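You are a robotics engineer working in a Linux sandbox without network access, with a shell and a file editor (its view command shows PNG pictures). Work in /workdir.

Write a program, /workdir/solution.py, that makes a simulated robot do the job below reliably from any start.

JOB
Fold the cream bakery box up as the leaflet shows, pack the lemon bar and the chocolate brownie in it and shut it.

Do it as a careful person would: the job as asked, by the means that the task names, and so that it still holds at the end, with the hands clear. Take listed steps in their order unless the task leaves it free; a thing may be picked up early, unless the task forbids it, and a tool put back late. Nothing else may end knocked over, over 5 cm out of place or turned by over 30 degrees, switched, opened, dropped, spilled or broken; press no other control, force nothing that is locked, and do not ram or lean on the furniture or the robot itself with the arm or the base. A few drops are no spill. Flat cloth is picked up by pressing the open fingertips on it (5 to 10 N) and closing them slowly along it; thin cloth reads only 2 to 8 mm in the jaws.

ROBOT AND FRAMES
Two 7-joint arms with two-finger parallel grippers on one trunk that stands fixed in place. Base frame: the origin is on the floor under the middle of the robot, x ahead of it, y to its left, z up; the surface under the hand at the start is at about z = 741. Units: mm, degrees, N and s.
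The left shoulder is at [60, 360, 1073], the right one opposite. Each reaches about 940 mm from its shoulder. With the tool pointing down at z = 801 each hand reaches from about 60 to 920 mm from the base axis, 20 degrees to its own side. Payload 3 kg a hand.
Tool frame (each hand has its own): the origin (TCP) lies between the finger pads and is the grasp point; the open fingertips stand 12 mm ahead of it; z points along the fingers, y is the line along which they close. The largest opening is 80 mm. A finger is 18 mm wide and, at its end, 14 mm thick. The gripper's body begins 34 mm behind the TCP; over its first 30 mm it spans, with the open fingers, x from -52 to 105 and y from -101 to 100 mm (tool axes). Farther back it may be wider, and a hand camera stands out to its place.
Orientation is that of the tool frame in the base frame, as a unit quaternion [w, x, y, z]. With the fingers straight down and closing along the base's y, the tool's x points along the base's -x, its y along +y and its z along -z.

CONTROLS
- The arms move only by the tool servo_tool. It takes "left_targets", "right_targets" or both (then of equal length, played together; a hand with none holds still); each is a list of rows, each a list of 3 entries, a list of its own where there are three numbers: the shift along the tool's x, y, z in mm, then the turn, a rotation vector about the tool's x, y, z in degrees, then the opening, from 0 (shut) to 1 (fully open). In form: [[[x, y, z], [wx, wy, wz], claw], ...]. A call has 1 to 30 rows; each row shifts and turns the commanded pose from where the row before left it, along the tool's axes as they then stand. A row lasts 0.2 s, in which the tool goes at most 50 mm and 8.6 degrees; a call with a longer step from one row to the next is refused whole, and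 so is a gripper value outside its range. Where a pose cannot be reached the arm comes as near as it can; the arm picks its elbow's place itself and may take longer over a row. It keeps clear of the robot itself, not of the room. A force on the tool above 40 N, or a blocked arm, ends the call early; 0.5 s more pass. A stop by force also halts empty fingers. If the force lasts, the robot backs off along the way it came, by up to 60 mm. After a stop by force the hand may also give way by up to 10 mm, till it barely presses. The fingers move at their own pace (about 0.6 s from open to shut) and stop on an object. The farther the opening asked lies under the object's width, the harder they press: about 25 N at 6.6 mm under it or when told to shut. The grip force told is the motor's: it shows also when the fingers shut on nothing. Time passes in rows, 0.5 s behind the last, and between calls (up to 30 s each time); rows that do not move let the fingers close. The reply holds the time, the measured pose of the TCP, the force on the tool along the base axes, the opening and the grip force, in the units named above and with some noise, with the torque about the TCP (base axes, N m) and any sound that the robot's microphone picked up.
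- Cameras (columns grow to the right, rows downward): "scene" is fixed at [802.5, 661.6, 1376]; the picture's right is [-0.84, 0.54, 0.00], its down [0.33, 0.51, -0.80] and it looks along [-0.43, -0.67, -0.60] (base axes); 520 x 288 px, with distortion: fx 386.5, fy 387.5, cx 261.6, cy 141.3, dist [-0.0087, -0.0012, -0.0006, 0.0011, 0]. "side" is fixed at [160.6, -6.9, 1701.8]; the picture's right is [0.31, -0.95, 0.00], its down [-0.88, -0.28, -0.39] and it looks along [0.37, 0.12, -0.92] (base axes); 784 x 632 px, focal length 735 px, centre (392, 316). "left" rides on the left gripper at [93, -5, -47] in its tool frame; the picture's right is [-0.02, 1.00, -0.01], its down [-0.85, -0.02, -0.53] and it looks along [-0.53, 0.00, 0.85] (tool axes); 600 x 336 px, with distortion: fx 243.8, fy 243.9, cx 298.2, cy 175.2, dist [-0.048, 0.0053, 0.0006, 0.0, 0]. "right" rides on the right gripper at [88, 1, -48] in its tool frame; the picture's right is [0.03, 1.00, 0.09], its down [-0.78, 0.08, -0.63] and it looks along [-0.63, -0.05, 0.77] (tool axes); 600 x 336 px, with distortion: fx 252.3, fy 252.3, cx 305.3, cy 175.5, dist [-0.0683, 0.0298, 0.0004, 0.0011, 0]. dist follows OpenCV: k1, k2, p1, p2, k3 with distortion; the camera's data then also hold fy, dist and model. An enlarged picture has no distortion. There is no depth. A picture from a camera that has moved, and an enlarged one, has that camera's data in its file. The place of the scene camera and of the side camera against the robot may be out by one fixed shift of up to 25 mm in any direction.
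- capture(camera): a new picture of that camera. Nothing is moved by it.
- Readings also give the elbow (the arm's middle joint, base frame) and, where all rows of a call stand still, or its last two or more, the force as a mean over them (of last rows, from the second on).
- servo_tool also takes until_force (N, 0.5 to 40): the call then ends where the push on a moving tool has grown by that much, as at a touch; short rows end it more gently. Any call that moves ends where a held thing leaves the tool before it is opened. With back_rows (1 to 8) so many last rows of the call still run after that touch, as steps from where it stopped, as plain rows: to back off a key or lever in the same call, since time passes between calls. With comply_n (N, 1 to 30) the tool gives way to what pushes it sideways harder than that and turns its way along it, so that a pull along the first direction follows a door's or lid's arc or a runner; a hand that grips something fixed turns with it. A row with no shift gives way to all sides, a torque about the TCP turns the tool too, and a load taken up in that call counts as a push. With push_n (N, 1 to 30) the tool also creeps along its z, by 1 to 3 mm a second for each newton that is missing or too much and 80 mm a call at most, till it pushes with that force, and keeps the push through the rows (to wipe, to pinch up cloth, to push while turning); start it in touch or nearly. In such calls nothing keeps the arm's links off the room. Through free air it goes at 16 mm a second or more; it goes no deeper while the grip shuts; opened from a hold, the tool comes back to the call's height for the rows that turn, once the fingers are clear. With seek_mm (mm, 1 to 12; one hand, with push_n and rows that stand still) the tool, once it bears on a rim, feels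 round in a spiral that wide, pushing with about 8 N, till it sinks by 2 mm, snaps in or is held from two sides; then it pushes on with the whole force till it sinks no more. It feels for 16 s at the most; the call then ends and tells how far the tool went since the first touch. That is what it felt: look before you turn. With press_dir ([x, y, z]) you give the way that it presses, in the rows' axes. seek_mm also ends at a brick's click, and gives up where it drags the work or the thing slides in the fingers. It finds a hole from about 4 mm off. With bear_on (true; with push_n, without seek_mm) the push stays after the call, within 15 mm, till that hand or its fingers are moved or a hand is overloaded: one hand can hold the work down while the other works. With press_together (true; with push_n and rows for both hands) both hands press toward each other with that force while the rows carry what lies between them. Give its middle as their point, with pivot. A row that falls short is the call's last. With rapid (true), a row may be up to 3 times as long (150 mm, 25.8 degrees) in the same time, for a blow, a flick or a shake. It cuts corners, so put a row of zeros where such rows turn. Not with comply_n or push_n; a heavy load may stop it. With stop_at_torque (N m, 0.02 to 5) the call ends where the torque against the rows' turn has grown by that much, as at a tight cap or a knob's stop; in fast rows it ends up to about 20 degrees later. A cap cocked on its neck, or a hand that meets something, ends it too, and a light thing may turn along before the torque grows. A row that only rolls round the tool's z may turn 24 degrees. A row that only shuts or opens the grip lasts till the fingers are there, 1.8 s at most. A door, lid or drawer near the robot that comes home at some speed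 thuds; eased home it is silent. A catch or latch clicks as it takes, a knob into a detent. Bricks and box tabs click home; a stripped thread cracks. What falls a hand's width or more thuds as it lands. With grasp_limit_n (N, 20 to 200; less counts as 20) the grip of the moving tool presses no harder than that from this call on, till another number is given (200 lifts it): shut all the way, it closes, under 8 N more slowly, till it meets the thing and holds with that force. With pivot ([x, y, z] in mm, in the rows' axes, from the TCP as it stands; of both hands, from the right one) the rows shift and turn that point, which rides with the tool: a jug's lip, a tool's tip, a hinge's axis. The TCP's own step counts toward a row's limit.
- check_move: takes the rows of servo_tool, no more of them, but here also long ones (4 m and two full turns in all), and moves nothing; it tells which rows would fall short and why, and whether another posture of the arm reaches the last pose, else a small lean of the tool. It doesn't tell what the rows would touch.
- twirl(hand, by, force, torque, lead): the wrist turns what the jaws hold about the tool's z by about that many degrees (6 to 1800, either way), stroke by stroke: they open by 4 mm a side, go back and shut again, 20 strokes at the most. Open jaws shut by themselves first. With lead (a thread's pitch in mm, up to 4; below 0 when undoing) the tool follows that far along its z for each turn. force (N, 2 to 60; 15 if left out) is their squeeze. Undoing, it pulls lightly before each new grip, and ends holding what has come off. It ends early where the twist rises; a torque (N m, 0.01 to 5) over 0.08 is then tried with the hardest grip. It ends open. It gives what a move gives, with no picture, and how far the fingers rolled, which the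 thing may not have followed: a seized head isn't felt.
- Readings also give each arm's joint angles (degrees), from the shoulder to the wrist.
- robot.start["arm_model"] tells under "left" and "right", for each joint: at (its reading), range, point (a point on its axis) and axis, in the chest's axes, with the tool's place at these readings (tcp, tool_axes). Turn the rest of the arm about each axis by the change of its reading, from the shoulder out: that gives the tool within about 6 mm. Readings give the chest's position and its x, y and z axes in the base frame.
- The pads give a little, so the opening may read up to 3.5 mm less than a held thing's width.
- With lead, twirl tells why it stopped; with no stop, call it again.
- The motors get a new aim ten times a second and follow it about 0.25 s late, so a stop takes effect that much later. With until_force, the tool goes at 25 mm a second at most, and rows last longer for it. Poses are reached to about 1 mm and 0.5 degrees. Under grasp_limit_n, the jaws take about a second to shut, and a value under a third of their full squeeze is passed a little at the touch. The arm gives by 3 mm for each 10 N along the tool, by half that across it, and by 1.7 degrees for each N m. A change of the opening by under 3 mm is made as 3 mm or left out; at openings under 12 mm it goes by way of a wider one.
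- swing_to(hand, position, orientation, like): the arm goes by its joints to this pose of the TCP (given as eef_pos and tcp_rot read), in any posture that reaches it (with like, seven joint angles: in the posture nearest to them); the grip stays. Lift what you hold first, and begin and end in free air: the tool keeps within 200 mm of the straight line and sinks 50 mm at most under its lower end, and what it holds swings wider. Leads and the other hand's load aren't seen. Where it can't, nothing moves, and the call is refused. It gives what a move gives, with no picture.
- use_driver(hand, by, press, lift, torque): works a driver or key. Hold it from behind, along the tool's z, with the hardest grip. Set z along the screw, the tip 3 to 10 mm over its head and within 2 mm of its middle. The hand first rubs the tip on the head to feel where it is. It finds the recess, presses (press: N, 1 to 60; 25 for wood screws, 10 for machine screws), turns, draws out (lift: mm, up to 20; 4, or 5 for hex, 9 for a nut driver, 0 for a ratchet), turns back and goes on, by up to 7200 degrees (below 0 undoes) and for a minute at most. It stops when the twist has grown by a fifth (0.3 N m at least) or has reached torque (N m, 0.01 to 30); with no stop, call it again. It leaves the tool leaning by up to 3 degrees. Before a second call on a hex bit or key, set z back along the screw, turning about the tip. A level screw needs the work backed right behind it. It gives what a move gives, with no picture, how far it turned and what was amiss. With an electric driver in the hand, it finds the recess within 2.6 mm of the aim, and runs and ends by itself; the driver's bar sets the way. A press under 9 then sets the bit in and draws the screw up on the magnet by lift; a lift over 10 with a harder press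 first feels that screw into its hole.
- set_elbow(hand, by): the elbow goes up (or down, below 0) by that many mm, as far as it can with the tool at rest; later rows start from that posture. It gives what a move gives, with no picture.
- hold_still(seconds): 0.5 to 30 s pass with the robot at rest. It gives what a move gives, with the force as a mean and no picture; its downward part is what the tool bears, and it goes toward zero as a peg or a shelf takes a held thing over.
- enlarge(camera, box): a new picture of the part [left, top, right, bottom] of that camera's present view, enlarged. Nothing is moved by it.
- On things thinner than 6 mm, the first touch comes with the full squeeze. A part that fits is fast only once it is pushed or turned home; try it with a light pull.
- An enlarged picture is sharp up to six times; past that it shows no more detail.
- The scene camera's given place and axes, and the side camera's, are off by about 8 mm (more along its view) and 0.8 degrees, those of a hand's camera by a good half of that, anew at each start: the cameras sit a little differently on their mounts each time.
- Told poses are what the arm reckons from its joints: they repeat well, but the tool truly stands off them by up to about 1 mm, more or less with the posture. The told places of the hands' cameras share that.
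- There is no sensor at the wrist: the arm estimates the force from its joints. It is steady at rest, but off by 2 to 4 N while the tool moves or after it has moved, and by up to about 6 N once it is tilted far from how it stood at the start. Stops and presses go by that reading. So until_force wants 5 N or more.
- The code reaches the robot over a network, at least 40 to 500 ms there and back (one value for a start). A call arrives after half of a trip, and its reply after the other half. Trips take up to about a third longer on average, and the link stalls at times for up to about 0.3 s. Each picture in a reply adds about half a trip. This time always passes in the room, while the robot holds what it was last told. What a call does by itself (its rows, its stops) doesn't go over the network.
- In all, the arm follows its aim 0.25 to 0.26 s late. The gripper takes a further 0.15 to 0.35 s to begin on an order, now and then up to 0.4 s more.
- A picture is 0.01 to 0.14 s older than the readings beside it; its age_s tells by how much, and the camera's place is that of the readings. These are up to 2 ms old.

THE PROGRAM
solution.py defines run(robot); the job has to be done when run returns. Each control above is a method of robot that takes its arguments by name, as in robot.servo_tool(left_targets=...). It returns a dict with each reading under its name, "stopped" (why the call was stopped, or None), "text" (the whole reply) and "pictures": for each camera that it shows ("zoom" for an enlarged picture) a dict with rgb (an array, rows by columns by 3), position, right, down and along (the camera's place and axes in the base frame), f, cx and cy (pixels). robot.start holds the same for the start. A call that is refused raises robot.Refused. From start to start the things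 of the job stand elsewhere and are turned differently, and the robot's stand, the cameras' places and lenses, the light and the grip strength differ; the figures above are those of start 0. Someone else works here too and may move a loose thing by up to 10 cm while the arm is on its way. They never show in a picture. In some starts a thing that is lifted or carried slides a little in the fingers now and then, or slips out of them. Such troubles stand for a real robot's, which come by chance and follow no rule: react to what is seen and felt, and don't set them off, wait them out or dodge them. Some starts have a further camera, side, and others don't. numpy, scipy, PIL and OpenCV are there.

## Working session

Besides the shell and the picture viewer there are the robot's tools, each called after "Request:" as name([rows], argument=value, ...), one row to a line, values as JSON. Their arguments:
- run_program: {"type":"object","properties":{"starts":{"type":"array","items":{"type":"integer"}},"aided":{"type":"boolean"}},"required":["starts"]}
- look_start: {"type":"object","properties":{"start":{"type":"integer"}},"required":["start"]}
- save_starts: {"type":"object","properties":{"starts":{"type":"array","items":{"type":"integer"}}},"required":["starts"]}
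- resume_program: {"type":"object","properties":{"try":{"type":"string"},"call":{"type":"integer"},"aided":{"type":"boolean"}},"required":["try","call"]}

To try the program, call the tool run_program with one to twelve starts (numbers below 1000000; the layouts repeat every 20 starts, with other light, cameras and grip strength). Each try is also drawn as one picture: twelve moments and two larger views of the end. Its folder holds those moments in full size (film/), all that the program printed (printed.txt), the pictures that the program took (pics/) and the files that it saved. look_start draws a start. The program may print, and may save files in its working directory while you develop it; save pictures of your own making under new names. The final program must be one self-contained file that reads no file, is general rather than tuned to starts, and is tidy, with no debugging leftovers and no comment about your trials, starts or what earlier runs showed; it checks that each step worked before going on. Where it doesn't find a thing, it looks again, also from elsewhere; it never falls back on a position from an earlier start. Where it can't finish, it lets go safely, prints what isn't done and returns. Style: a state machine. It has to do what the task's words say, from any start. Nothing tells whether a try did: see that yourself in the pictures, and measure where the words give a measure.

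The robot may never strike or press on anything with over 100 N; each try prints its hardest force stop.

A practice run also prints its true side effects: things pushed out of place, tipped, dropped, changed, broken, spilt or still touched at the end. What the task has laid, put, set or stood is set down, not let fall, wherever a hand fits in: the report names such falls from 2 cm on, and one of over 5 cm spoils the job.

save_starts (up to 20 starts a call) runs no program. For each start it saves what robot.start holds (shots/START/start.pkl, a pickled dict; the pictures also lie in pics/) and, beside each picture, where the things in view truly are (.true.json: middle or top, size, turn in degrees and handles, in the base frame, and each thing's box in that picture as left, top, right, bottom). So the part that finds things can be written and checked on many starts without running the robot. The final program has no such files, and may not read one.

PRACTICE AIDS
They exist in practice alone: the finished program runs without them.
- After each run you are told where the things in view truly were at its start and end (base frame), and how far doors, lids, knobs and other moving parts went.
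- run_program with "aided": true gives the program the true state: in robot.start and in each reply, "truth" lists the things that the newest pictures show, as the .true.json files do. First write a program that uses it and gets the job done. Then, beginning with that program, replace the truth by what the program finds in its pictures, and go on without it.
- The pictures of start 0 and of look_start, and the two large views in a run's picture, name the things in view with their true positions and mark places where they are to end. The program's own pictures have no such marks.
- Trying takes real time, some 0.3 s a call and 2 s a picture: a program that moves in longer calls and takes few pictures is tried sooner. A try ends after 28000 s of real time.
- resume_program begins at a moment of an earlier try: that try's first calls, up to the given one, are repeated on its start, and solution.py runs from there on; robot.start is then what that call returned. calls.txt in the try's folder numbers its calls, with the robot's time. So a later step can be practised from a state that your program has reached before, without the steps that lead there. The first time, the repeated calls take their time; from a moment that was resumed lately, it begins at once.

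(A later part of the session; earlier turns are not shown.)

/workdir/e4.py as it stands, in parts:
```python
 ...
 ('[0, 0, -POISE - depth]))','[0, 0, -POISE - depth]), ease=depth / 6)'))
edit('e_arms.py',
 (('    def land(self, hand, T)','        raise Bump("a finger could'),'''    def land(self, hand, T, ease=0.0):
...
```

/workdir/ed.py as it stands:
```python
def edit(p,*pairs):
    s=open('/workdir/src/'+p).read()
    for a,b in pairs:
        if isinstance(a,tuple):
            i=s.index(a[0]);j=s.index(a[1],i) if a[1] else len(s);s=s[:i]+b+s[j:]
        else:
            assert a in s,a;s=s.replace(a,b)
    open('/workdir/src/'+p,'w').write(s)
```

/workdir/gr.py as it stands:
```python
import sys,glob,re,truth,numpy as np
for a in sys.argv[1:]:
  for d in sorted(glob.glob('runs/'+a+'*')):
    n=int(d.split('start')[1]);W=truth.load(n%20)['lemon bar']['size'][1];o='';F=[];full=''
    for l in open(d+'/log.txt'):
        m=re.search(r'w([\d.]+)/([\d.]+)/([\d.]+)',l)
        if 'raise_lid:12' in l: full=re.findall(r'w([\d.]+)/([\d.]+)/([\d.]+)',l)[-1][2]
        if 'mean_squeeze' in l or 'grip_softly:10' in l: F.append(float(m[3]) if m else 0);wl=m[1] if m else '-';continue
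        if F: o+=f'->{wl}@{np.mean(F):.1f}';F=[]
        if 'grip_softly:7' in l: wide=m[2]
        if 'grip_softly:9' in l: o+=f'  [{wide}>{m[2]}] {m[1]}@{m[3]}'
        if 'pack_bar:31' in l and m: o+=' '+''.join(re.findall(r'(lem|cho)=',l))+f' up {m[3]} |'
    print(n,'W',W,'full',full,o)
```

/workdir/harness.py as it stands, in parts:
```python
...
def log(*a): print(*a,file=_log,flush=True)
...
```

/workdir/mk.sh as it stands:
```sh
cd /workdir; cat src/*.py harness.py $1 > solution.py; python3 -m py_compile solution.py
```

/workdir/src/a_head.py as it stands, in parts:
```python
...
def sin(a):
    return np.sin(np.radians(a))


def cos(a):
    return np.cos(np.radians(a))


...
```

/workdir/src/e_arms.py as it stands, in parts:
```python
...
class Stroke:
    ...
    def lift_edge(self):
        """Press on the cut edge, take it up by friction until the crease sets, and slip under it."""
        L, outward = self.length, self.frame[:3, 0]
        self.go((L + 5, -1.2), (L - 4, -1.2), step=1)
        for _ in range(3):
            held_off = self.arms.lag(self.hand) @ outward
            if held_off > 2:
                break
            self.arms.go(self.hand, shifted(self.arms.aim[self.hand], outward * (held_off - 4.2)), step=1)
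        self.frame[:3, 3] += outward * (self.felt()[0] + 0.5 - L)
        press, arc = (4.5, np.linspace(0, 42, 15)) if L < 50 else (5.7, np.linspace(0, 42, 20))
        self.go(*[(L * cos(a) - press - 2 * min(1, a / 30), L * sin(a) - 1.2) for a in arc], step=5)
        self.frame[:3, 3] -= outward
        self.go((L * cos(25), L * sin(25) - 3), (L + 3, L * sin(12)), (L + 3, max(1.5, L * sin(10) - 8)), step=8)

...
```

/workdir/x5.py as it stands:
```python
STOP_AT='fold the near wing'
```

```bash
cd /workdir && for d in runs/07[67]*; do echo $d; grep -E "lift_edge:[0-9]+<fold_front|servo fold_front:2[12] |click|TROU" $d/log.txt | sed -E 's/R\(.*w[0-9.]+\/80.0\/[0-9.]+//' | cut -c1-150; done
```

```text
runs/076_start73
190 servo lift_edge:3<fold_front:20 L(-0,188,14) e(-0.0,2.9,1.2) F(-0,8,3) w12.7/14.0/0.0  
191 servo lift_edge:11<fold_front:20 L(-0,156,74) e(-0.1,-0.6,0.5) F(-1,0,-1) w13.5/14.0/0.0  ri=8 in=-1
192 servo lift_edge:13<fold_front:20 L(-0,190,22) e(-0.1,0.1,0.1) F(-1,-0,-0) w13.5/14.0/0.0  
193 servo fold_front:21 L(0,139,69) e(0.4,-0.7,0.2) F(0,-0,-0) w13.5/14.0/0.0  box=451,-108,-35t0
194 servo fold_front:22 L(-0,78,63) e(-0.3,0.3,0.6) F(1,-0,-1) w44.5/44.0/0.1  
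# TROUBLE Trouble('the tabs are not in their slots') ['fold_front'] [23.2, 2.0, 20.8, 138.9, -1.3, 39.4, -89.9] [14.1, -4.1, 1.7, 146.4, 0.1, 37.8, -2
247 servo lift_edge:3<fold_front:20 L(-0,187,14) e(-0.2,2.6,1.3) F(-0,6,3) w12.7/14.0/0.1  
248 servo lift_edge:11<fold_front:20 L(-0,156,74) e(-0.1,-0.1,0.3) F(1,2,-3) w13.5/14.0/0.1  fr=32 ri=23 in=9
249 servo lift_edge:13<fold_front:20 L(-0,190,22) e(-0.1,0.2,0.5) F(1,-1,2) w13.7/14.0/0.1  fr=12 ri=11 in=1
250 servo fold_front:21 L(-0,140,70) e(-0.2,0.4,1.6) F(-0,5,1) w13.1/14.0/0.1  fr=31 ri=43 in=13
251 servo fold_front:22 L(-0,79,63) e(-0.2,1.3,1.1) F(-0,3,1) w44.1/44.0/0.2  s-=85 e++=95 e-+=95 fr=91 ri=56 in=11
258 servo land:4<fold_front:33 L(1,70,21) e(0.2,-0.3,1.0) F(-1,0,5) w9.7/9.4/3.0 s+=89 s-=89 ri=81 in=100 box=449,-110,-35t0 !heard: click, click
runs/077_start76
183 servo lift_edge:3<fold_front:20 L(-1,188,13) e(-0.7,3.9,1.0) F(0,8,2) w11.8/14.0/0.1  box=525,-138,-32t0
184 servo lift_edge:11<fold_front:20 L(-1,157,74) e(-0.6,-0.6,0.4) F(1,0,-0) w13.7/14.0/0.1  ri=6 in=-1
185 servo lift_edge:13<fold_front:20 L(-1,192,21) e(-0.2,0.6,0.3) F(1,-0,0) w13.7/14.0/0.1  
186 servo fold_front:21 L(0,140,69) e(0.1,-0.3,0.4) F(0,-0,0) w13.7/14.0/0.1  
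187 servo fold_front:22 L(-0,79,61) e(-0.3,-0.2,-0.3) F(1,1,1) w43.7/44.0/0.1  box=525,-137,-32t0
# TROUBLE Trouble('the tabs are not in their slots') ['fold_front'] [15.3, 15.6, 26.1, 123.8, -10.0, 42.8, -87.0] [10.1, 6.7, 0.1, 134.6, 0.2, 38.6, -
240 servo lift_edge:3<fold_front:20 L(-1,187,13) e(-0.6,2.9,1.4) F(2,6,2) w12.2/14.0/0.0  
241 servo lift_edge:11<fold_front:20 L(-1,157,73) e(-0.4,-0.0,-0.3) F(3,2,-0) w12.9/14.0/0.1  fr=30 ri=24 in=11
242 servo lift_edge:13<fold_front:20 L(-1,190,21) e(-0.4,-0.0,0.2) F(2,-0,1) w13.7/14.0/0.0  fr=11 ri=10 in=1
243 servo fold_front:21 L(-0,141,70) e(-0.3,1.3,1.7) F(1,3,2) w12.9/14.0/0.0  fr=30 ri=42 in=13
244 servo fold_front:22 L(-0,79,62) e(-0.5,1.4,0.3) F(1,4,1) w42.5/44.0/0.0  s+=85 e++=97 e-+=96 fr=91 ri=57 in=10
259 servo land:4<fold_front:33 L(0,70,21) e(0.2,-0.1,1.7) F(1,1,3) w10.4/9.6/1.8 s+=89 s-=89 e+-=83 ri=81 in=98 !heard: click, click
```

```bash
cd /workdir && cat > e5.py <<'EOF'
from ed import edit
edit('e_arms.py',
 ('(L * cos(a) - press - 2 * min(1, a / 30), L * sin(a) - 1.2)','(L * cos(a) - 4.5 - deeper * min(1, a / 30), L * sin(a) - 1.2)'),
 ('press, arc = (4.5, np.linspace(0, 42, 15)) if L < 50 else (5.7, np.linspace(0, 42, 20))','deeper, arc = (2, np.linspace(0, 42, 15)) if L < 50 else (0, np.linspace(0, 42, 20))'))
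EOF
python3 e5.py; ./mk.sh x5.py
```

```text
(no output)
```

Request:
resume_program(try="075_start73", call=178, aided=true)

```text
start 73: the program ran to its end; ended at 425 s after 38 calls; force stops 0; side effects: none; picture: runs/078_start73/film.png
truly, at the start (base frame, mm): cream bakery box middle [492.0, -90.0, 745.0], turned 164.0 degrees; lemon bar middle [450.0, 245.0, 767.0], turned 77.0 degrees; cream bakery box inside top [492.0, -91.0, 747.0], turned 164.0 degrees; chocolate brownie middle [532.0, 174.0, 767.0], turned 68.0 degrees; bakery box leaflet middle [787.0, -66.0, 877.0], turned -82.0 degrees; cream bakery box left side middle [591.0, -118.0, 745.0], turned to 0.0 degrees (shut 90.0, open 0.0); cream bakery box left back ear middle [564.0, -212.0, 745.0], turned to 0.0 degrees (shut 90.0, open 0.0); cream bakery box left front ear middle [619.0, -22.0, 745.0], turned to -0.0 degrees (shut 90.0, open 0.0); cream bakery box back wall middle [465.0, -184.0, 745.0], turned to -0.0 degrees (shut 90.0, open 0.0); cream bakery box front wall middle [519.0, 5.0, 745.0], turned to -0.0 degrees (shut 90.0, open 0.0); serving board middle [486.0, 207.0, 749.0], turned 48.0 degrees; cream bakery box wall top middle [526.0, 29.0, 745.0], turned to -0.0 degrees (shut 90.0, open 0.0); cream bakery box left lid wing middle [528.0, -302.0, 745.0], turned to 0.0 degrees (shut 90.0, open 0.0); cream bakery box inner wall middle [533.0, 52.0, 745.0], turned to 0.0 degrees (shut 90.0, open 0.0); cream bakery box lid middle [439.0, -273.0, 745.0], turned to 0.0 degrees (shut 90.0, open 0.0); cream bakery box right side middle [393.0, -61.0, 745.0], turned to 0.0 degrees (shut 90.0, open 0.0)
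truly, at the end (base frame, mm): cream bakery box middle [448.0, -111.0, 745.0], turned 145.0 degrees; lemon bar middle [450.0, 245.0, 767.0], turned 77.0 degrees; cream bakery box inside top [447.0, -112.0, 747.0], turned 145.0 degrees; chocolate brownie middle [532.0, 174.0, 767.0], turned 68.0 degrees; cream bakery box left back ear middle [452.0, -205.0, 767.0], turned to 85.8 degrees (shut 90.0, open 0.0); cream bakery box right front ear middle [446.0, -19.0, 768.0], turned to 89.5 degrees (shut 90.0, open 0.0); cream bakery box wall top middle [491.0, -51.0, 789.0], turned to 80.1 degrees (shut 90.0, open 0.0); cream bakery box left side middle [515.0, -158.0, 767.0], turned to 88.6 degrees (shut 90.0, open 0.0); cream bakery box right side middle [382.0, -63.0, 767.0], turned to 88.6 degrees (shut 90.0, open 0.0); cream bakery box inner wall middle [489.0, -54.0, 768.0], turned to 98.8 degrees (shut 90.0, open 0.0); cream bakery box front wall middle [493.0, -48.0, 767.0], turned to 89.4 degrees (shut 90.0, open 0.0); cream bakery box back wall middle [392.0, -191.0, 745.0], turned to 0.0 degrees (shut 90.0, open 0.0); cream bakery box left lid wing middle [412.0, -323.0, 745.0], turned to 0.1 degrees (shut 90.0, open 0.0); cream bakery box left front ear middle [536.0, -83.0, 768.0], turned to 89.5 degrees (shut 90.0, open 0.0); cream bakery box right back ear middle [358.0, -139.0, 767.0], turned to 84.2 degrees (shut 90.0, open 0.0); cream bakery box lid middle [338.0, -267.0, 745.0], turned to -0.0 degrees (shut 90.0, open 0.0)
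truly, parts that move: cream bakery box left side turns from 90 (shut) to 0 (open) degrees: 0 at the start, 0 to 90.6 on the way, 88.6 at the end; cream bakery box left back ear turns from 90 (shut) to 0 (open) degrees: 0 at the start, 0 to 86 on the way, 85.8 at the end; cream bakery box left front ear turns from 90 (shut) to 0 (open) degrees: -0 at the start, -0 to 93.8 on the way, 89.5 at the end; cream bakery box back wall turns from 90 (shut) to 0 (open) degrees: -0 at the start, -0 to 0.9 on the way, 0 at the end; cream bakery box front wall turns from 90 (shut) to 0 (open) degrees: -0 at the start, -0 to 90.8 on the way, 89.4 at the end; cream bakery box wall top turns from 90 (shut) to 0 (open) degrees: -0 at the start, -0.2 to 98.1 on the way, 80.1 at the end; cream bakery box left lid wing turns from 90 (shut) to 0 (open) degrees: 0 at the start, 0 to 0.1 on the way, 0.1 at the end; cream bakery box inner wall turns from 90 (shut) to 0 (open) degrees: 0 at the start, 0 to 107.7 on the way, 98.8 at the end
```

Request:
resume_program(try="075_start76", call=171, aided=true)

```text
start 76: the program ran to its end; ended at 417 s after 42 calls; force stops 0; side effects: none; picture: runs/079_start76/film.png
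truly, at the start (base frame, mm): cream bakery box middle [583.0, -111.0, 734.0], turned 171.0 degrees; lemon bar middle [461.0, 165.0, 756.0], turned 117.0 degrees; cream bakery box inside top [583.0, -113.0, 735.0], turned 171.0 degrees; chocolate brownie middle [519.0, 220.0, 756.0], turned 142.0 degrees; serving board middle [493.0, 198.0, 737.0], turned -18.0 degrees; cream bakery box back wall middle [567.0, -208.0, 734.0], turned to -0.0 degrees (shut 90.0, open 0.0); cream bakery box right back ear middle [466.0, -191.0, 734.0], turned to 0.0 degrees (shut 90.0, open 0.0); cream bakery box lid middle [553.0, -300.0, 734.0], turned to 0.0 degrees (shut 90.0, open 0.0); cream bakery box right lid wing middle [460.0, -288.0, 734.0], turned to 0.0 degrees (shut 90.0, open 0.0); cream bakery box right side middle [481.0, -95.0, 734.0], turned to 0.0 degrees (shut 90.0, open 0.0); cream bakery box inner wall middle [606.0, 35.0, 734.0], turned to 0.0 degrees (shut 90.0, open 0.0); cream bakery box left back ear middle [669.0, -224.0, 734.0], turned to 0.0 degrees (shut 90.0, open 0.0); cream bakery box left lid wing middle [645.0, -317.0, 734.0], turned to 0.0 degrees (shut 90.0, open 0.0); cream bakery box lid flap middle [539.0, -387.0, 734.0], turned to 0.0 degrees (shut 90.0, open 0.0); cream bakery box wall top middle [602.0, 11.0, 734.0], turned to -0.0 degrees (shut 90.0, open 0.0); cream bakery box left side middle [685.0, -127.0, 734.0], turned to 0.0 degrees (shut 90.0, open 0.0)
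truly, at the end (base frame, mm): cream bakery box middle [523.0, -142.0, 734.0], turned 148.0 degrees; lemon bar middle [461.0, 165.0, 756.0], turned 117.0 degrees; cream bakery box inside top [522.0, -143.0, 735.0], turned 148.0 degrees; chocolate brownie middle [519.0, 220.0, 756.0], turned 142.0 degrees; cream bakery box left back ear middle [531.0, -237.0, 756.0], turned to 83.5 degrees (shut 90.0, open 0.0); cream bakery box wall top middle [562.0, -79.0, 777.0], turned to 80.1 degrees (shut 90.0, open 0.0); cream bakery box left side middle [592.0, -185.0, 755.0], turned to 88.6 degrees (shut 90.0, open 0.0); cream bakery box right side middle [453.0, -98.0, 755.0], turned to 88.6 degrees (shut 90.0, open 0.0); cream bakery box inner wall middle [560.0, -83.0, 757.0], turned to 98.8 degrees (shut 90.0, open 0.0); cream bakery box front wall middle [564.0, -77.0, 755.0], turned to 89.4 degrees (shut 90.0, open 0.0); cream bakery box back wall middle [470.0, -224.0, 734.0], turned to -0.0 degrees (shut 90.0, open 0.0); cream bakery box left lid wing middle [498.0, -355.0, 734.0], turned to 0.1 degrees (shut 90.0, open 0.0); cream bakery box right back ear middle [433.0, -175.0, 756.0], turned to 83.4 degrees (shut 90.0, open 0.0); cream bakery box left front ear middle [608.0, -109.0, 756.0], turned to 89.5 degrees (shut 90.0, open 0.0); cream bakery box lid middle [420.0, -303.0, 734.0], turned to 0.0 degrees (shut 90.0, open 0.0); serving board middle [493.0, 198.0, 737.0], turned -18.0 degrees
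truly, parts that move: cream bakery box back wall turns from 90 (shut) to 0 (open) degrees: -0 at the start, -0.1 to 0.5 on the way, -0 at the end; cream bakery box right back ear turns from 90 (shut) to 0 (open) degrees: 0 at the start, 0 to 83.7 on the way, 83.4 at the end; cream bakery box lid turns from 90 (shut) to 0 (open) degrees: 0 at the start, 0 to 0.1 on the way, 0 at the end; cream bakery box right lid wing turns from 90 (shut) to 0 (open) degrees: 0 at the start, 0 to 0 on the way, 0 at the end; cream bakery box right side turns from 90 (shut) to 0 (open) degrees: 0 at the start, 0 to 90.4 on the way, 88.6 at the end; cream bakery box inner wall turns from 90 (shut) to 0 (open) degrees: 0 at the start, 0 to 108.2 on the way, 98.8 at the end; cream bakery box left back ear turns from 90 (shut) to 0 (open) degrees: 0 at the start, 0 to 83.8 on the way, 83.5 at the end; cream bakery box left lid wing turns from 90 (shut) to 0 (open) degrees: 0 at the start, 0 to 0.1 on the way, 0.1 at the end
```

```bash
cd /workdir && cat > fr.sh <<'EOF'
for d in /workdir/runs/$1*; do echo ${d##*/}; grep -E "lift_edge:1[0-9]+<fold_front|servo fold_front:2[12] |click|TROU" $d/log.txt | sed -E 's/R\(.*w[0-9.]+\/80.0\/[0-9.]+//' | cut -c1-150; done
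EOF
chmod +x fr.sh; ./fr.sh "07[89]"
```

```text
078_start73
191 servo lift_edge:11<fold_front:20 L(-1,162,75) e(-0.3,1.9,0.9) F(-2,5,2) w12.9/14.0/0.1  fr=30 ri=14 in=12
192 servo lift_edge:13<fold_front:20 L(-0,190,22) e(0.2,0.5,0.5) F(-0,-0,-0) w13.5/14.0/0.0  fr=11 ri=1 in=1
193 servo fold_front:21 L(-0,141,70) e(-0.3,1.4,1.3) F(-0,4,2) w13.1/14.0/0.1  fr=24 ri=51 in=14
194 servo fold_front:22 L(-0,78,63) e(-0.1,0.6,0.6) F(-0,3,1) w44.1/44.0/0.0  s-=85 e++=93 e-+=94 fr=91 ri=58 in=9 box=451,-108,-35t0
209 servo land:4<fold_front:33 L(1,71,21) e(0.6,0.4,1.1) F(1,-0,2) w9.5/9.6/3.0 s+=89 ri=80 in=100 !heard: click, click
079_start76
184 servo lift_edge:11<fold_front:20 L(-1,163,73) e(-0.6,2.5,0.5) F(-1,6,2) w12.6/14.0/0.0  fr=30 ri=14 in=13 box=524,-138,-32t0
185 servo lift_edge:13<fold_front:20 L(-1,191,21) e(-0.4,0.4,-0.1) F(1,-0,0) w13.7/14.0/0.2  fr=11 ri=1 in=1
186 servo fold_front:21 L(-0,142,70) e(-0.2,2.0,1.9) F(-0,3,2) w12.9/14.0/0.0  fr=25 ri=49 in=14 box=525,-138,-32t0
187 servo fold_front:22 L(-0,80,62) e(-0.4,1.3,0.5) F(1,3,2) w44.8/44.0/0.1  s+=85 s-=85 e++=95 e-+=96 fr=91 ri=58 in=9
205 servo grip:1<fold_front:32 L(-0,71,26) e(-0.3,-0.5,-0.2) F(1,-0,-1) w9.6/8.6/12.7 fr=90 in=100 box=522,-141,-32t0 !heard: click, click
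```

```bash
cd /workdir && ./mk.sh
```

```text
(no output)
```

Request:
run_program(starts=[69,80,87,91,95,97], aided=true)

```text
start 69: the program ran to its end; ended at 998 s after 439 calls; force stops 0; side effects: none; picture: runs/080_start69/film.png
truly, at the start (base frame, mm): cream bakery box middle [473.0, -159.0, 751.0], turned 177.0 degrees; lemon bar middle [546.0, 210.0, 772.0], turned -58.0 degrees; cream bakery box inside top [473.0, -160.0, 752.0], turned 177.0 degrees; chocolate brownie middle [587.0, 124.0, 772.0], turned -146.0 degrees; bakery box leaflet middle [840.0, -198.0, 882.0], turned -80.0 degrees; cream bakery box left back ear middle [570.0, -261.0, 751.0], turned to 0.0 degrees (shut 90.0, open 0.0); cream bakery box left lid wing middle [556.0, -357.0, 751.0], turned to 0.0 degrees (shut 90.0, open 0.0); cream bakery box left side middle [576.0, -164.0, 751.0], turned to 0.0 degrees (shut 90.0, open 0.0); serving board middle [570.0, 170.0, 754.0], turned -148.0 degrees; cream bakery box back wall middle [468.0, -257.0, 751.0], turned to -0.0 degrees (shut 90.0, open 0.0); cream bakery box lid middle [463.0, -350.0, 751.0], turned to -0.0 degrees (shut 90.0, open 0.0); cream bakery box left front ear middle [581.0, -64.0, 751.0], turned to -0.0 degrees (shut 90.0, open 0.0); cream bakery box lid flap middle [458.0, -438.0, 751.0], turned to 0.0 degrees (shut 90.0, open 0.0); cream bakery box right back ear middle [365.0, -251.0, 751.0], turned to 0.0 degrees (shut 90.0, open 0.0); cream bakery box right lid wing middle [369.0, -348.0, 751.0], turned to 0.0 degrees (shut 90.0, open 0.0); cream bakery box front wall middle [478.0, -60.0, 751.0], turned to -0.0 degrees (shut 90.0, open 0.0)
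truly, at the end (base frame, mm): cream bakery box middle [541.0, -79.0, 751.0], turned 133.0 degrees; lemon bar middle [517.0, -55.0, 766.0], turned -137.0 degrees; cream bakery box inside top [539.0, -80.0, 752.0], turned 133.0 degrees; chocolate brownie middle [561.0, -106.0, 766.0], turned -138.0 degrees; cream bakery box left back ear middle [526.0, -171.0, 773.0], turned to 90.0 degrees (shut 90.0, open 0.0); cream bakery box back wall middle [484.0, -131.0, 773.0], turned to 90.6 degrees (shut 90.0, open 0.0)
truly, parts that move: cream bakery box left back ear turns from 90 (shut) to 0 (open) degrees: 0 at the start, -36.4 to 161.8 on the way, 90 at the end; cream bakery box left lid wing turns from 90 (shut) to 0 (open) degrees: 0 at the start, 0 to 103 on the way, 87.3 at the end; cream bakery box left side turns from 90 (shut) to 0 (open) degrees: 0 at the start, 0 to 148.5 on the way, 89 at the end; cream bakery box back wall turns from 90 (shut) to 0 (open) degrees: -0 at the start, -0.1 to 90.6 on the way, 90.6 at the end; cream bakery box lid turns from 90 (shut) to 0 (open) degrees: -0 at the start, -0.1 to 90 on the way, 90 at the end; cream bakery box left front ear turns from 90 (shut) to 0 (open) degrees: -0 at the start, -36.5 to 162 on the way, 89.5 at the end; cream bakery box lid flap turns from 90 (shut) to 0 (open) degrees: 0 at the start, 0 to 161 on the way, 96.2 at the end; cream bakery box right back ear turns from 90 (shut) to 0 (open) degrees: 0 at the start, -27.9 to 162.6 on the way, 90 at the end

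start 80: the program ran to its end; ended at 1052 s after 440 calls; force stops 0; side effects: none; picture: runs/080_start80/film.png
truly, at the start (base frame, mm): cream bakery box middle [488.0, -64.0, 743.0], turned -169.0 degrees; lemon bar middle [514.0, 332.0, 763.0], turned 159.0 degrees; cream bakery box inside top [489.0, -66.0, 744.0], turned -169.0 degrees; chocolate brownie middle [499.0, 231.0, 763.0], turned 179.0 degrees; cream bakery box back wall middle [507.0, -160.0, 743.0], turned to -0.0 degrees (shut 90.0, open 0.0); cream bakery box right side middle [387.0, -83.0, 743.0], turned to 0.0 degrees (shut 90.0, open 0.0); cream bakery box front wall middle [470.0, 33.0, 743.0], turned to -0.0 degrees (shut 90.0, open 0.0); cream bakery box left side middle [590.0, -44.0, 743.0], turned to 0.0 degrees (shut 90.0, open 0.0); cream bakery box right back ear middle [406.0, -179.0, 743.0], turned to 0.0 degrees (shut 90.0, open 0.0); cream bakery box wall top middle [465.0, 57.0, 743.0], turned to -0.0 degrees (shut 90.0, open 0.0); cream bakery box right front ear middle [368.0, 15.0, 743.0], turned to -0.0 degrees (shut 90.0, open 0.0); cream bakery box left back ear middle [608.0, -140.0, 743.0], turned to 0.0 degrees (shut 90.0, open 0.0); cream bakery box inner wall middle [460.0, 81.0, 743.0], turned to 0.0 degrees (shut 90.0, open 0.0); cream bakery box left front ear middle [570.0, 54.0, 743.0], turned to -0.0 degrees (shut 90.0, open 0.0); serving board middle [514.0, 272.0, 746.0], turned -8.0 degrees; cream bakery box lid middle [524.0, -252.0, 743.0], turned to 0.0 degrees (shut 90.0, open 0.0)
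truly, at the end (base frame, mm): cream bakery box middle [528.0, -9.0, 743.0], turned 135.0 degrees; lemon bar middle [501.0, 13.0, 757.0], turned 45.0 degrees; cream bakery box inside top [527.0, -10.0, 744.0], turned 135.0 degrees; chocolate brownie middle [550.0, -35.0, 757.0], turned -135.0 degrees; serving board middle [514.0, 272.0, 746.0], turned -8.0 degrees
truly, parts that move: cream bakery box back wall turns from 90 (shut) to 0 (open) degrees: -0 at the start, -0.1 to 90.6 on the way, 90.6 at the end; cream bakery box right side turns from 90 (shut) to 0 (open) degrees: 0 at the start, 0 to 146.4 on the way, 89.1 at the end; cream bakery box front wall turns from 90 (shut) to 0 (open) degrees: -0 at the start, -0.2 to 90.9 on the way, 89.3 at the end; cream bakery box left side turns from 90 (shut) to 0 (open) degrees: 0 at the start, 0 to 146.5 on the way, 89.1 at the end; cream bakery box right back ear turns from 90 (shut) to 0 (open) degrees: 0 at the start, -27.9 to 162.3 on the way, 90 at the end; cream bakery box wall top turns from 90 (shut) to 0 (open) degrees: -0 at the start, -0.2 to 97.9 on the way, 85.3 at the end; cream bakery box right front ear turns from 90 (shut) to 0 (open) degrees: -0 at the start, -27.9 to 163.1 on the way, 89.5 at the end; cream bakery box left back ear turns from 90 (shut) to 0 (open) degrees: 0 at the start, -27.9 to 161.7 on the way, 90 at the end

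start 87: the program ran to its end; ended at 900 s after 457 calls; force stops 0; side effects: none; picture: runs/080_start87/film.png
truly, at the start (base frame, mm): cream bakery box middle [419.0, -73.0, 740.0], turned 167.0 degrees; lemon bar middle [472.0, 321.0, 762.0], turned -50.0 degrees; cream bakery box inside top [418.0, -75.0, 742.0], turned 167.0 degrees; chocolate brownie middle [438.0, 236.0, 762.0], turned -20.0 degrees; cream bakery box left side middle [519.0, -97.0, 740.0], turned to 0.0 degrees (shut 90.0, open 0.0); cream bakery box left back ear middle [496.0, -192.0, 740.0], turned to 0.0 degrees (shut 90.0, open 0.0); serving board middle [457.0, 283.0, 744.0], turned 148.0 degrees; cream bakery box left front ear middle [542.0, 1.0, 740.0], turned to -0.0 degrees (shut 90.0, open 0.0); cream bakery box back wall middle [396.0, -169.0, 740.0], turned to -0.0 degrees (shut 90.0, open 0.0); bakery box leaflet middle [804.0, -114.0, 871.0], turned -107.0 degrees; cream bakery box front wall middle [441.0, 23.0, 740.0], turned to -0.0 degrees (shut 90.0, open 0.0); cream bakery box left lid wing middle [465.0, -283.0, 740.0], turned to 0.0 degrees (shut 90.0, open 0.0); cream bakery box wall top middle [447.0, 47.0, 740.0], turned to -0.0 degrees (shut 90.0, open 0.0); cream bakery box inner wall middle [453.0, 71.0, 740.0], turned to 0.0 degrees (shut 90.0, open 0.0); cream bakery box lid middle [375.0, -259.0, 740.0], turned to -0.0 degrees (shut 90.0, open 0.0); cream bakery box right side middle [318.0, -49.0, 740.0], turned to 0.0 degrees (shut 90.0, open 0.0)
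truly, at the end (base frame, mm): cream bakery box middle [530.0, 50.0, 740.0], turned 122.0 degrees; lemon bar middle [509.0, 77.0, 754.0], turned -149.0 degrees; cream bakery box inside top [529.0, 49.0, 742.0], turned 122.0 degrees; chocolate brownie middle [545.0, 20.0, 754.0], turned 32.0 degrees; serving board middle [457.0, 283.0, 744.0], turned 148.0 degrees
truly, parts that move: cream bakery box left side turns from 90 (shut) to 0 (open) degrees: 0 at the start, 0 to 146.5 on the way, 89.1 at the end; cream bakery box left back ear turns from 90 (shut) to 0 (open) degrees: 0 at the start, -27.9 to 165.2 on the way, 90 at the end; cream bakery box left front ear turns from 90 (shut) to 0 (open) degrees: -0 at the start, -27.9 to 162.3 on the way, 89.5 at the end; cream bakery box back wall turns from 90 (shut) to 0 (open) degrees: -0 at the start, -0.5 to 90.6 on the way, 90.6 at the end; cream bakery box front wall turns from 90 (shut) to 0 (open) degrees: -0 at the start, -0.1 to 90.7 on the way, 89.3 at the end; cream bakery box left lid wing turns from 90 (shut) to 0 (open) degrees: 0 at the start, 0 to 105.3 on the way, 87.3 at the end; cream bakery box wall top turns from 90 (shut) to 0 (open) degrees: -0 at the start, -0.2 to 98 on the way, 85.9 at the end; cream bakery box inner wall turns from 90 (shut) to 0 (open) degrees: 0 at the start, 0 to 107.4 on the way, 93.2 at the end
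Could not pack the second bar: the brownie is not in the fingers.

start 91: the program ran to its end; ended at 976 s after 479 calls; force stops 0; side effects: none; picture: runs/080_start91/film.png
truly, at the start (base frame, mm): cream bakery box middle [431.0, -256.0, 742.0], turned 170.0 degrees; lemon bar middle [377.0, 27.0, 763.0], turned -87.0 degrees; cream bakery box inside top [431.0, -258.0, 743.0], turned 170.0 degrees; chocolate brownie middle [489.0, 34.0, 763.0], turned -120.0 degrees; cream bakery box back wall middle [413.0, -353.0, 742.0], turned to -0.0 degrees (shut 90.0, open 0.0); cream bakery box left back ear middle [515.0, -371.0, 742.0], turned to 0.0 degrees (shut 90.0, open 0.0); cream bakery box lid middle [396.0, -444.0, 742.0], turned to 0.0 degrees (shut 90.0, open 0.0); cream bakery box right back ear middle [312.0, -333.0, 742.0], turned to 0.0 degrees (shut 90.0, open 0.0); cream bakery box left side middle [533.0, -275.0, 742.0], turned to 0.0 degrees (shut 90.0, open 0.0); cream bakery box right side middle [330.0, -237.0, 742.0], turned to 0.0 degrees (shut 90.0, open 0.0); cream bakery box left lid wing middle [488.0, -464.0, 742.0], turned to 0.0 degrees (shut 90.0, open 0.0); cream bakery box right lid wing middle [304.0, -430.0, 742.0], turned to 0.0 degrees (shut 90.0, open 0.0); cream bakery box front wall middle [449.0, -159.0, 742.0], turned to -0.0 degrees (shut 90.0, open 0.0); serving board middle [434.0, 47.0, 745.0], turned -86.0 degrees; cream bakery box lid flap middle [380.0, -531.0, 742.0], turned to 0.0 degrees (shut 90.0, open 0.0); cream bakery box wall top middle [453.0, -135.0, 742.0], turned to -0.0 degrees (shut 90.0, open 0.0)
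truly, at the end (base frame, mm): cream bakery box middle [453.0, -189.0, 742.0], turned 158.0 degrees; lemon bar middle [483.0, -205.0, 756.0], turned -112.0 degrees; cream bakery box inside top [452.0, -191.0, 743.0], turned 158.0 degrees; chocolate brownie middle [420.0, -180.0, 756.0], turned -113.0 degrees; cream bakery box left back ear middle [478.0, -279.0, 763.0], turned to 90.0 degrees (shut 90.0, open 0.0); cream bakery box back wall middle [423.0, -260.0, 763.0], turned to 90.6 degrees (shut 90.0, open 0.0); cream bakery box right back ear middle [371.0, -235.0, 763.0], turned to 90.0 degrees (shut 90.0, open 0.0); cream bakery box lid middle [451.0, -194.0, 783.0], turned to 90.4 degrees (shut 90.0, open 0.0); cream bakery box left lid wing middle [524.0, -221.0, 767.0], turned to 87.3 degrees (shut 90.0, open 0.0); cream bakery box left side middle [528.0, -221.0, 763.0], turned to 89.1 degrees (shut 90.0, open 0.0); cream bakery box right lid wing middle [380.0, -162.0, 767.0], turned to 87.3 degrees (shut 90.0, open 0.0); cream bakery box right side middle [377.0, -158.0, 763.0], turned to 89.1 degrees (shut 90.0, open 0.0); cream bakery box wall top middle [481.0, -121.0, 785.0], turned to 84.8 degrees (shut 90.0, open 0.0)
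truly, parts that move: cream bakery box back wall turns from 90 (shut) to 0 (open) degrees: -0 at the start, -0.4 to 90.6 on the way, 90.6 at the end; cream bakery box left back ear turns from 90 (shut) to 0 (open) degrees: 0 at the start, -29.9 to 163.9 on the way, 90 at the end; cream bakery box lid turns from 90 (shut) to 0 (open) degrees: 0 at the start, -1 to 90.4 on the way, 90.4 at the end; cream bakery box right back ear turns from 90 (shut) to 0 (open) degrees: 0 at the start, -33.6 to 162 on the way, 90 at the end; cream bakery box left side turns from 90 (shut) to 0 (open) degrees: 0 at the start, 0 to 147 on the way, 89.1 at the end; cream bakery box right side turns from 90 (shut) to 0 (open) degrees: 0 at the start, 0 to 147.8 on the way, 89.1 at the end; cream bakery box left lid wing turns from 90 (shut) to 0 (open) degrees: 0 at the start, 0 to 104.6 on the way, 87.3 at the end; cream bakery box right lid wing turns from 90 (shut) to 0 (open) degrees: 0 at the start, 0 to 100.3 on the way, 87.3 at the end

start 95: the program ran to its end; ended at 1050 s after 443 calls; force stops 0; side effects: none; picture: runs/080_start95/film.png
truly, at the start (base frame, mm): cream bakery box middle [450.0, -79.0, 733.0], turned 180.0 degrees; lemon bar middle [476.0, 185.0, 755.0], turned -126.0 degrees; cream bakery box inside top [450.0, -81.0, 734.0], turned 180.0 degrees; chocolate brownie middle [375.0, 212.0, 755.0], turned -85.0 degrees; cream bakery box left back ear middle [552.0, -177.0, 733.0], turned to 0.0 degrees (shut 90.0, open 0.0); cream bakery box left side middle [553.0, -79.0, 733.0], turned to 0.0 degrees (shut 90.0, open 0.0); serving board middle [424.0, 183.0, 736.0], turned -105.0 degrees; cream bakery box left lid wing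 middle [543.0, -273.0, 733.0], turned to 0.0 degrees (shut 90.0, open 0.0); cream bakery box back wall middle [449.0, -177.0, 733.0], turned to -0.0 degrees (shut 90.0, open 0.0); cream bakery box lid middle [449.0, -270.0, 733.0], turned to 0.0 degrees (shut 90.0, open 0.0); bakery box leaflet middle [775.0, 23.0, 864.0], turned -80.0 degrees; cream bakery box inner wall middle [450.0, 69.0, 733.0], turned to 0.0 degrees (shut 90.0, open 0.0); cream bakery box left front ear middle [553.0, 21.0, 733.0], turned to -0.0 degrees (shut 90.0, open 0.0); cream bakery box wall top middle [450.0, 44.0, 733.0], turned to -0.0 degrees (shut 90.0, open 0.0); cream bakery box front wall middle [450.0, 19.0, 733.0], turned to -0.0 degrees (shut 90.0, open 0.0); cream bakery box lid flap middle [449.0, -359.0, 733.0], turned to 0.0 degrees (shut 90.0, open 0.0)
truly, at the end (base frame, mm): cream bakery box middle [505.0, -30.0, 733.0], turned 135.0 degrees; lemon bar middle [478.0, -7.0, 748.0], turned -135.0 degrees; cream bakery box inside top [504.0, -31.0, 734.0], turned 135.0 degrees; chocolate brownie middle [527.0, -57.0, 748.0], turned -135.0 degrees; serving board middle [424.0, 183.0, 736.0], turned -105.0 degrees
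truly, parts that move: cream bakery box left back ear turns from 90 (shut) to 0 (open) degrees: 0 at the start, -27.9 to 163.8 on the way, 90 at the end; cream bakery box left side turns from 90 (shut) to 0 (open) degrees: 0 at the start, 0 to 146.5 on the way, 89.1 at the end; cream bakery box left lid wing turns from 90 (shut) to 0 (open) degrees: 0 at the start, 0 to 104.6 on the way, 87.3 at the end; cream bakery box back wall turns from 90 (shut) to 0 (open) degrees: -0 at the start, -0.1 to 90.6 on the way, 90.6 at the end; cream bakery box lid turns from 90 (shut) to 0 (open) degrees: 0 at the start, -0.9 to 90.5 on the way, 90.5 at the end; cream bakery box inner wall turns from 90 (shut) to 0 (open) degrees: 0 at the start, 0 to 102.3 on the way, 93.2 at the end; cream bakery box left front ear turns from 90 (shut) to 0 (open) degrees: -0 at the start, -27.9 to 162.3 on the way, 89.5 at the end; cream bakery box wall top turns from 90 (shut) to 0 (open) degrees: -0 at the start, -0.2 to 94.7 on the way, 85.8 at the end

start 97: the program ran to its end; ended at 1194 s after 461 calls; force stops 0; side effects: none; picture: runs/080_start97/film.png
truly, at the start (base frame, mm): cream bakery box middle [545.0, -101.0, 744.0], turned 166.0 degrees; lemon bar middle [425.0, 202.0, 765.0], turned 169.0 degrees; cream bakery box inside top [545.0, -102.0, 745.0], turned 166.0 degrees; chocolate brownie middle [534.0, 196.0, 765.0], turned -90.0 degrees; cream bakery box lid middle [497.0, -286.0, 744.0], turned to 0.0 degrees (shut 90.0, open 0.0); cream bakery box back wall middle [521.0, -196.0, 744.0], turned to -0.0 degrees (shut 90.0, open 0.0); cream bakery box left lid wing middle [587.0, -312.0, 744.0], turned to 0.0 degrees (shut 90.0, open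 0.0); cream bakery box left back ear middle [621.0, -221.0, 744.0], turned to 0.0 degrees (shut 90.0, open 0.0); serving board middle [474.0, 186.0, 747.0], turned 89.0 degrees; cream bakery box lid flap middle [475.0, -371.0, 744.0], turned to 0.0 degrees (shut 90.0, open 0.0); cream bakery box right lid wing middle [406.0, -265.0, 744.0], turned to 0.0 degrees (shut 90.0, open 0.0); cream bakery box right back ear middle [421.0, -169.0, 744.0], turned to 0.0 degrees (shut 90.0, open 0.0); cream bakery box left side middle [645.0, -126.0, 744.0], turned to 0.0 degrees (shut 90.0, open 0.0); cream bakery box right side middle [445.0, -75.0, 744.0], turned to 0.0 degrees (shut 90.0, open 0.0); cream bakery box inner wall middle [582.0, 42.0, 744.0], turned to 0.0 degrees (shut 90.0, open 0.0); bakery box leaflet middle [818.0, -135.0, 875.0], turned -86.0 degrees
truly, at the end (base frame, mm): cream bakery box middle [538.0, -43.0, 744.0], turned 133.0 degrees; lemon bar middle [511.0, -18.0, 758.0], turned -141.0 degrees; cream bakery box inside top [537.0, -44.0, 745.0], turned 133.0 degrees; chocolate brownie middle [559.0, -71.0, 758.0], turned -137.0 degrees; serving board middle [474.0, 186.0, 747.0], turned 89.0 degrees
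truly, parts that move: cream bakery box lid turns from 90 (shut) to 0 (open) degrees: 0 at the start, -1.6 to 90.2 on the way, 90.2 at the end; cream bakery box back wall turns from 90 (shut) to 0 (open) degrees: -0 at the start, -0.4 to 90.6 on the way, 90.6 at the end; cream bakery box left lid wing turns from 90 (shut) to 0 (open) degrees: 0 at the start, 0 to 102.1 on the way, 87.3 at the end; cream bakery box left back ear turns from 90 (shut) to 0 (open) degrees: 0 at the start, -27.9 to 164.2 on the way, 90 at the end; cream bakery box lid flap turns from 90 (shut) to 0 (open) degrees: 0 at the start, 0 to 162.6 on the way, 97.2 at the end; cream bakery box right lid wing turns from 90 (shut) to 0 (open) degrees: 0 at the start, 0 to 98.9 on the way, 87.3 at the end; cream bakery box right back ear turns from 90 (shut) to 0 (open) degrees: 0 at the start, -30.4 to 163 on the way, 90 at the end; cream bakery box left side turns from 90 (shut) to 0 (open) degrees: 0 at the start, 0 to 146.4 on the way, 89.1 at the end
```

```bash
cd /workdir && ./sm.sh 080; cat > pk.sh <<'EOF'
for d in /workdir/runs/$1*; do echo -n "${d##*start}: "; grep -E "servo (take_bar:19|lay_bar:(6|9))<" $d/log.txt | sed -E 's/ R\(.*80.0\/[0-9.]+//; s/.* L\((-?[0-9]+),[^)]*,([0-9]+)\) e.* w([0-9./]+)(.*)/u\1 z\2 \3\4/; s/box=[^ ]*/B/; s/(lem|cho)=-?[0-9]+,-?[0-9]+,([0-9]+),-?[0-9]+,/\1 \2 t/g; s/!STOP.*/!/' | tr '\n' '|'; echo; done
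EOF
chmod +x pk.sh; ./pk.sh 080; python3 gr.py 080
```

```text
080_start69
  lock the front wall (call 175) 198 land:4<fold_front:33 !heard: click, click
  pack the first bar (call 295) #  bars
080_start80
  lock the front wall (call 172) 195 land:4<fold_front:33 !heard: click, click
  pack the first bar (call 292) #  bars
080_start87
  lock the front wall (call 161) 184 land:4<fold_front:33 !heard: click, click
  pack the first bar (call 279) #  bars
  pack the second bar (call 331) Trouble('the brownie is not in the fingers') ['pack_bar', 'take_bar', 'check_grip'
080_start91
  near front ear (call 141) fit s0.67
  lock the front wall (call 179) 202 land:4<fold_front:33 !heard: click, click
  pack the first bar (call 329) #  bars
080_start95
  lock the front wall (call 178) 201 land:4<fold_front:33 !heard: click, click
  pack the first bar (call 296) #  bars
080_start97
  lock the front wall (call 177) 205 land:4<fold_front:33 !heard: click, click
  pack the first bar (call 318) #  bars
69: u-209 z91 45.4/45.6/2.6 lem 834 t0|u-36 z90 45.4/45.6/3.0 lem 832 t0|u-36 z28 45.4/45.6/2.2 lem 770 t1|u-113 z91 46.7/46.4/2.1 cho 834 t0|u36 z91 46.7/46.4/1.8 cho 833 t0|u36 z29 47.0/46.4/3.2 cho 770 t0|
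80: u-251 z91 42.4/41.7/3.4 lem 825 t0|u-36 z90 42.4/41.7/2.6 lem 825 t0|u-37 z29 42.4/41.7/2.7 lem 763 t0|u-189 z91 43.2/42.7/2.3 cho 825 t0|u33 z91 43.7/42.7/2.9 cho 823 t0|u34 z29 43.7/42.7/3.0 cho 758 t0|
87: u-263 z91 43.6/45.3/3.7 lem 823 t0|u-35 z91 43.6/45.3/3.7 lem 823 t0|u-36 z29 43.6/45.3/4.2 lem 761 t0|u-204 z91 45.5/45.7/0.2 cho 762 t0|u-204 z91 44.1/45.5/3.5 cho 823 t0|u36 z90 44.1/45.5/3.5 cho 822 t1|u36 z29 44.1/45.5/3.0 cho 761 t1|
91: u-50 z90 46.0/46.2/3.1 cho 825 t0|u-36 z91 46.0/46.2/2.5 cho 825 t0|u-36 z29 46.0/46.2/2.7 cho 762 t0|u-147 z91 46.0/45.9/1.9 lem 825 t0|u36 z92 46.0/45.9/2.8 lem 826 t0|u36 z30 46.0/45.9/2.3 lem 762 t0 cho 756 t0|
95: u-171 z91 43.2/42.7/2.1 lem 816 t0|u-36 z91 43.6/42.7/1.9 lem 815 t0|u-35 z29 43.6/42.7/2.2 lem 750 t0|u-261 z91 43.6/43.1/1.5 cho 813 t0|u34 z91 43.6/43.1/2.2 cho 810 t0|u34 z30 43.6/43.1/2.1 cho 748 t0|
97: u-260 z90 47.0/47.7/3.1 lem 827 t0|u-37 z90 47.0/47.7/2.9 lem 827 t0|u-37 z29 47.0/47.7/3.1 lem 765 t0|u-173 z91 47.0/47.9/3.3 cho 827 t0|u39 z91 47.0/47.9/3.4 cho 827 t0|u39 z28 46.8/47.9/2.7 s+=88 B lem 758 t0 cho 762 t0|
69 W 50.0 full 34.2   [76.1>45.6] 49.4@10.1->45.4@2.5  [76.9>46.4] 48.6@2.6->46.7@1.7
80 W 46.0 full 29.9   [72.2>41.7] 48.6@0.1->42.4@2.5  [73.2>42.7] 45.9@5.8->43.2@2.0
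87 W 50.0 full 34.3   [75.8>45.3] 52.0@0.0->43.6@4.1  [76.2>45.7] 49.7@3.0->46.3@1.8->-@0.0->-@0.0  [76.0>45.5] 48.8@3.9->44.1@3.3
91 W 50.0 full 44.2   [76.7>46.2] 60.4@0.1->46.0@2.6  [76.4>45.9] 60.8@0.2->46.0@2.5
95 W 47.0 full 28.0   [73.2>42.7] 44.6@9.8->43.6@2.2  [73.6>43.1] 46.4@10.2->43.6@2.1
97 W 52.0 full 41.4   [78.2>47.7] 55.1@0.0->47.0@3.2  [78.4>47.9] 55.3@0.2->47.0@3.4
```

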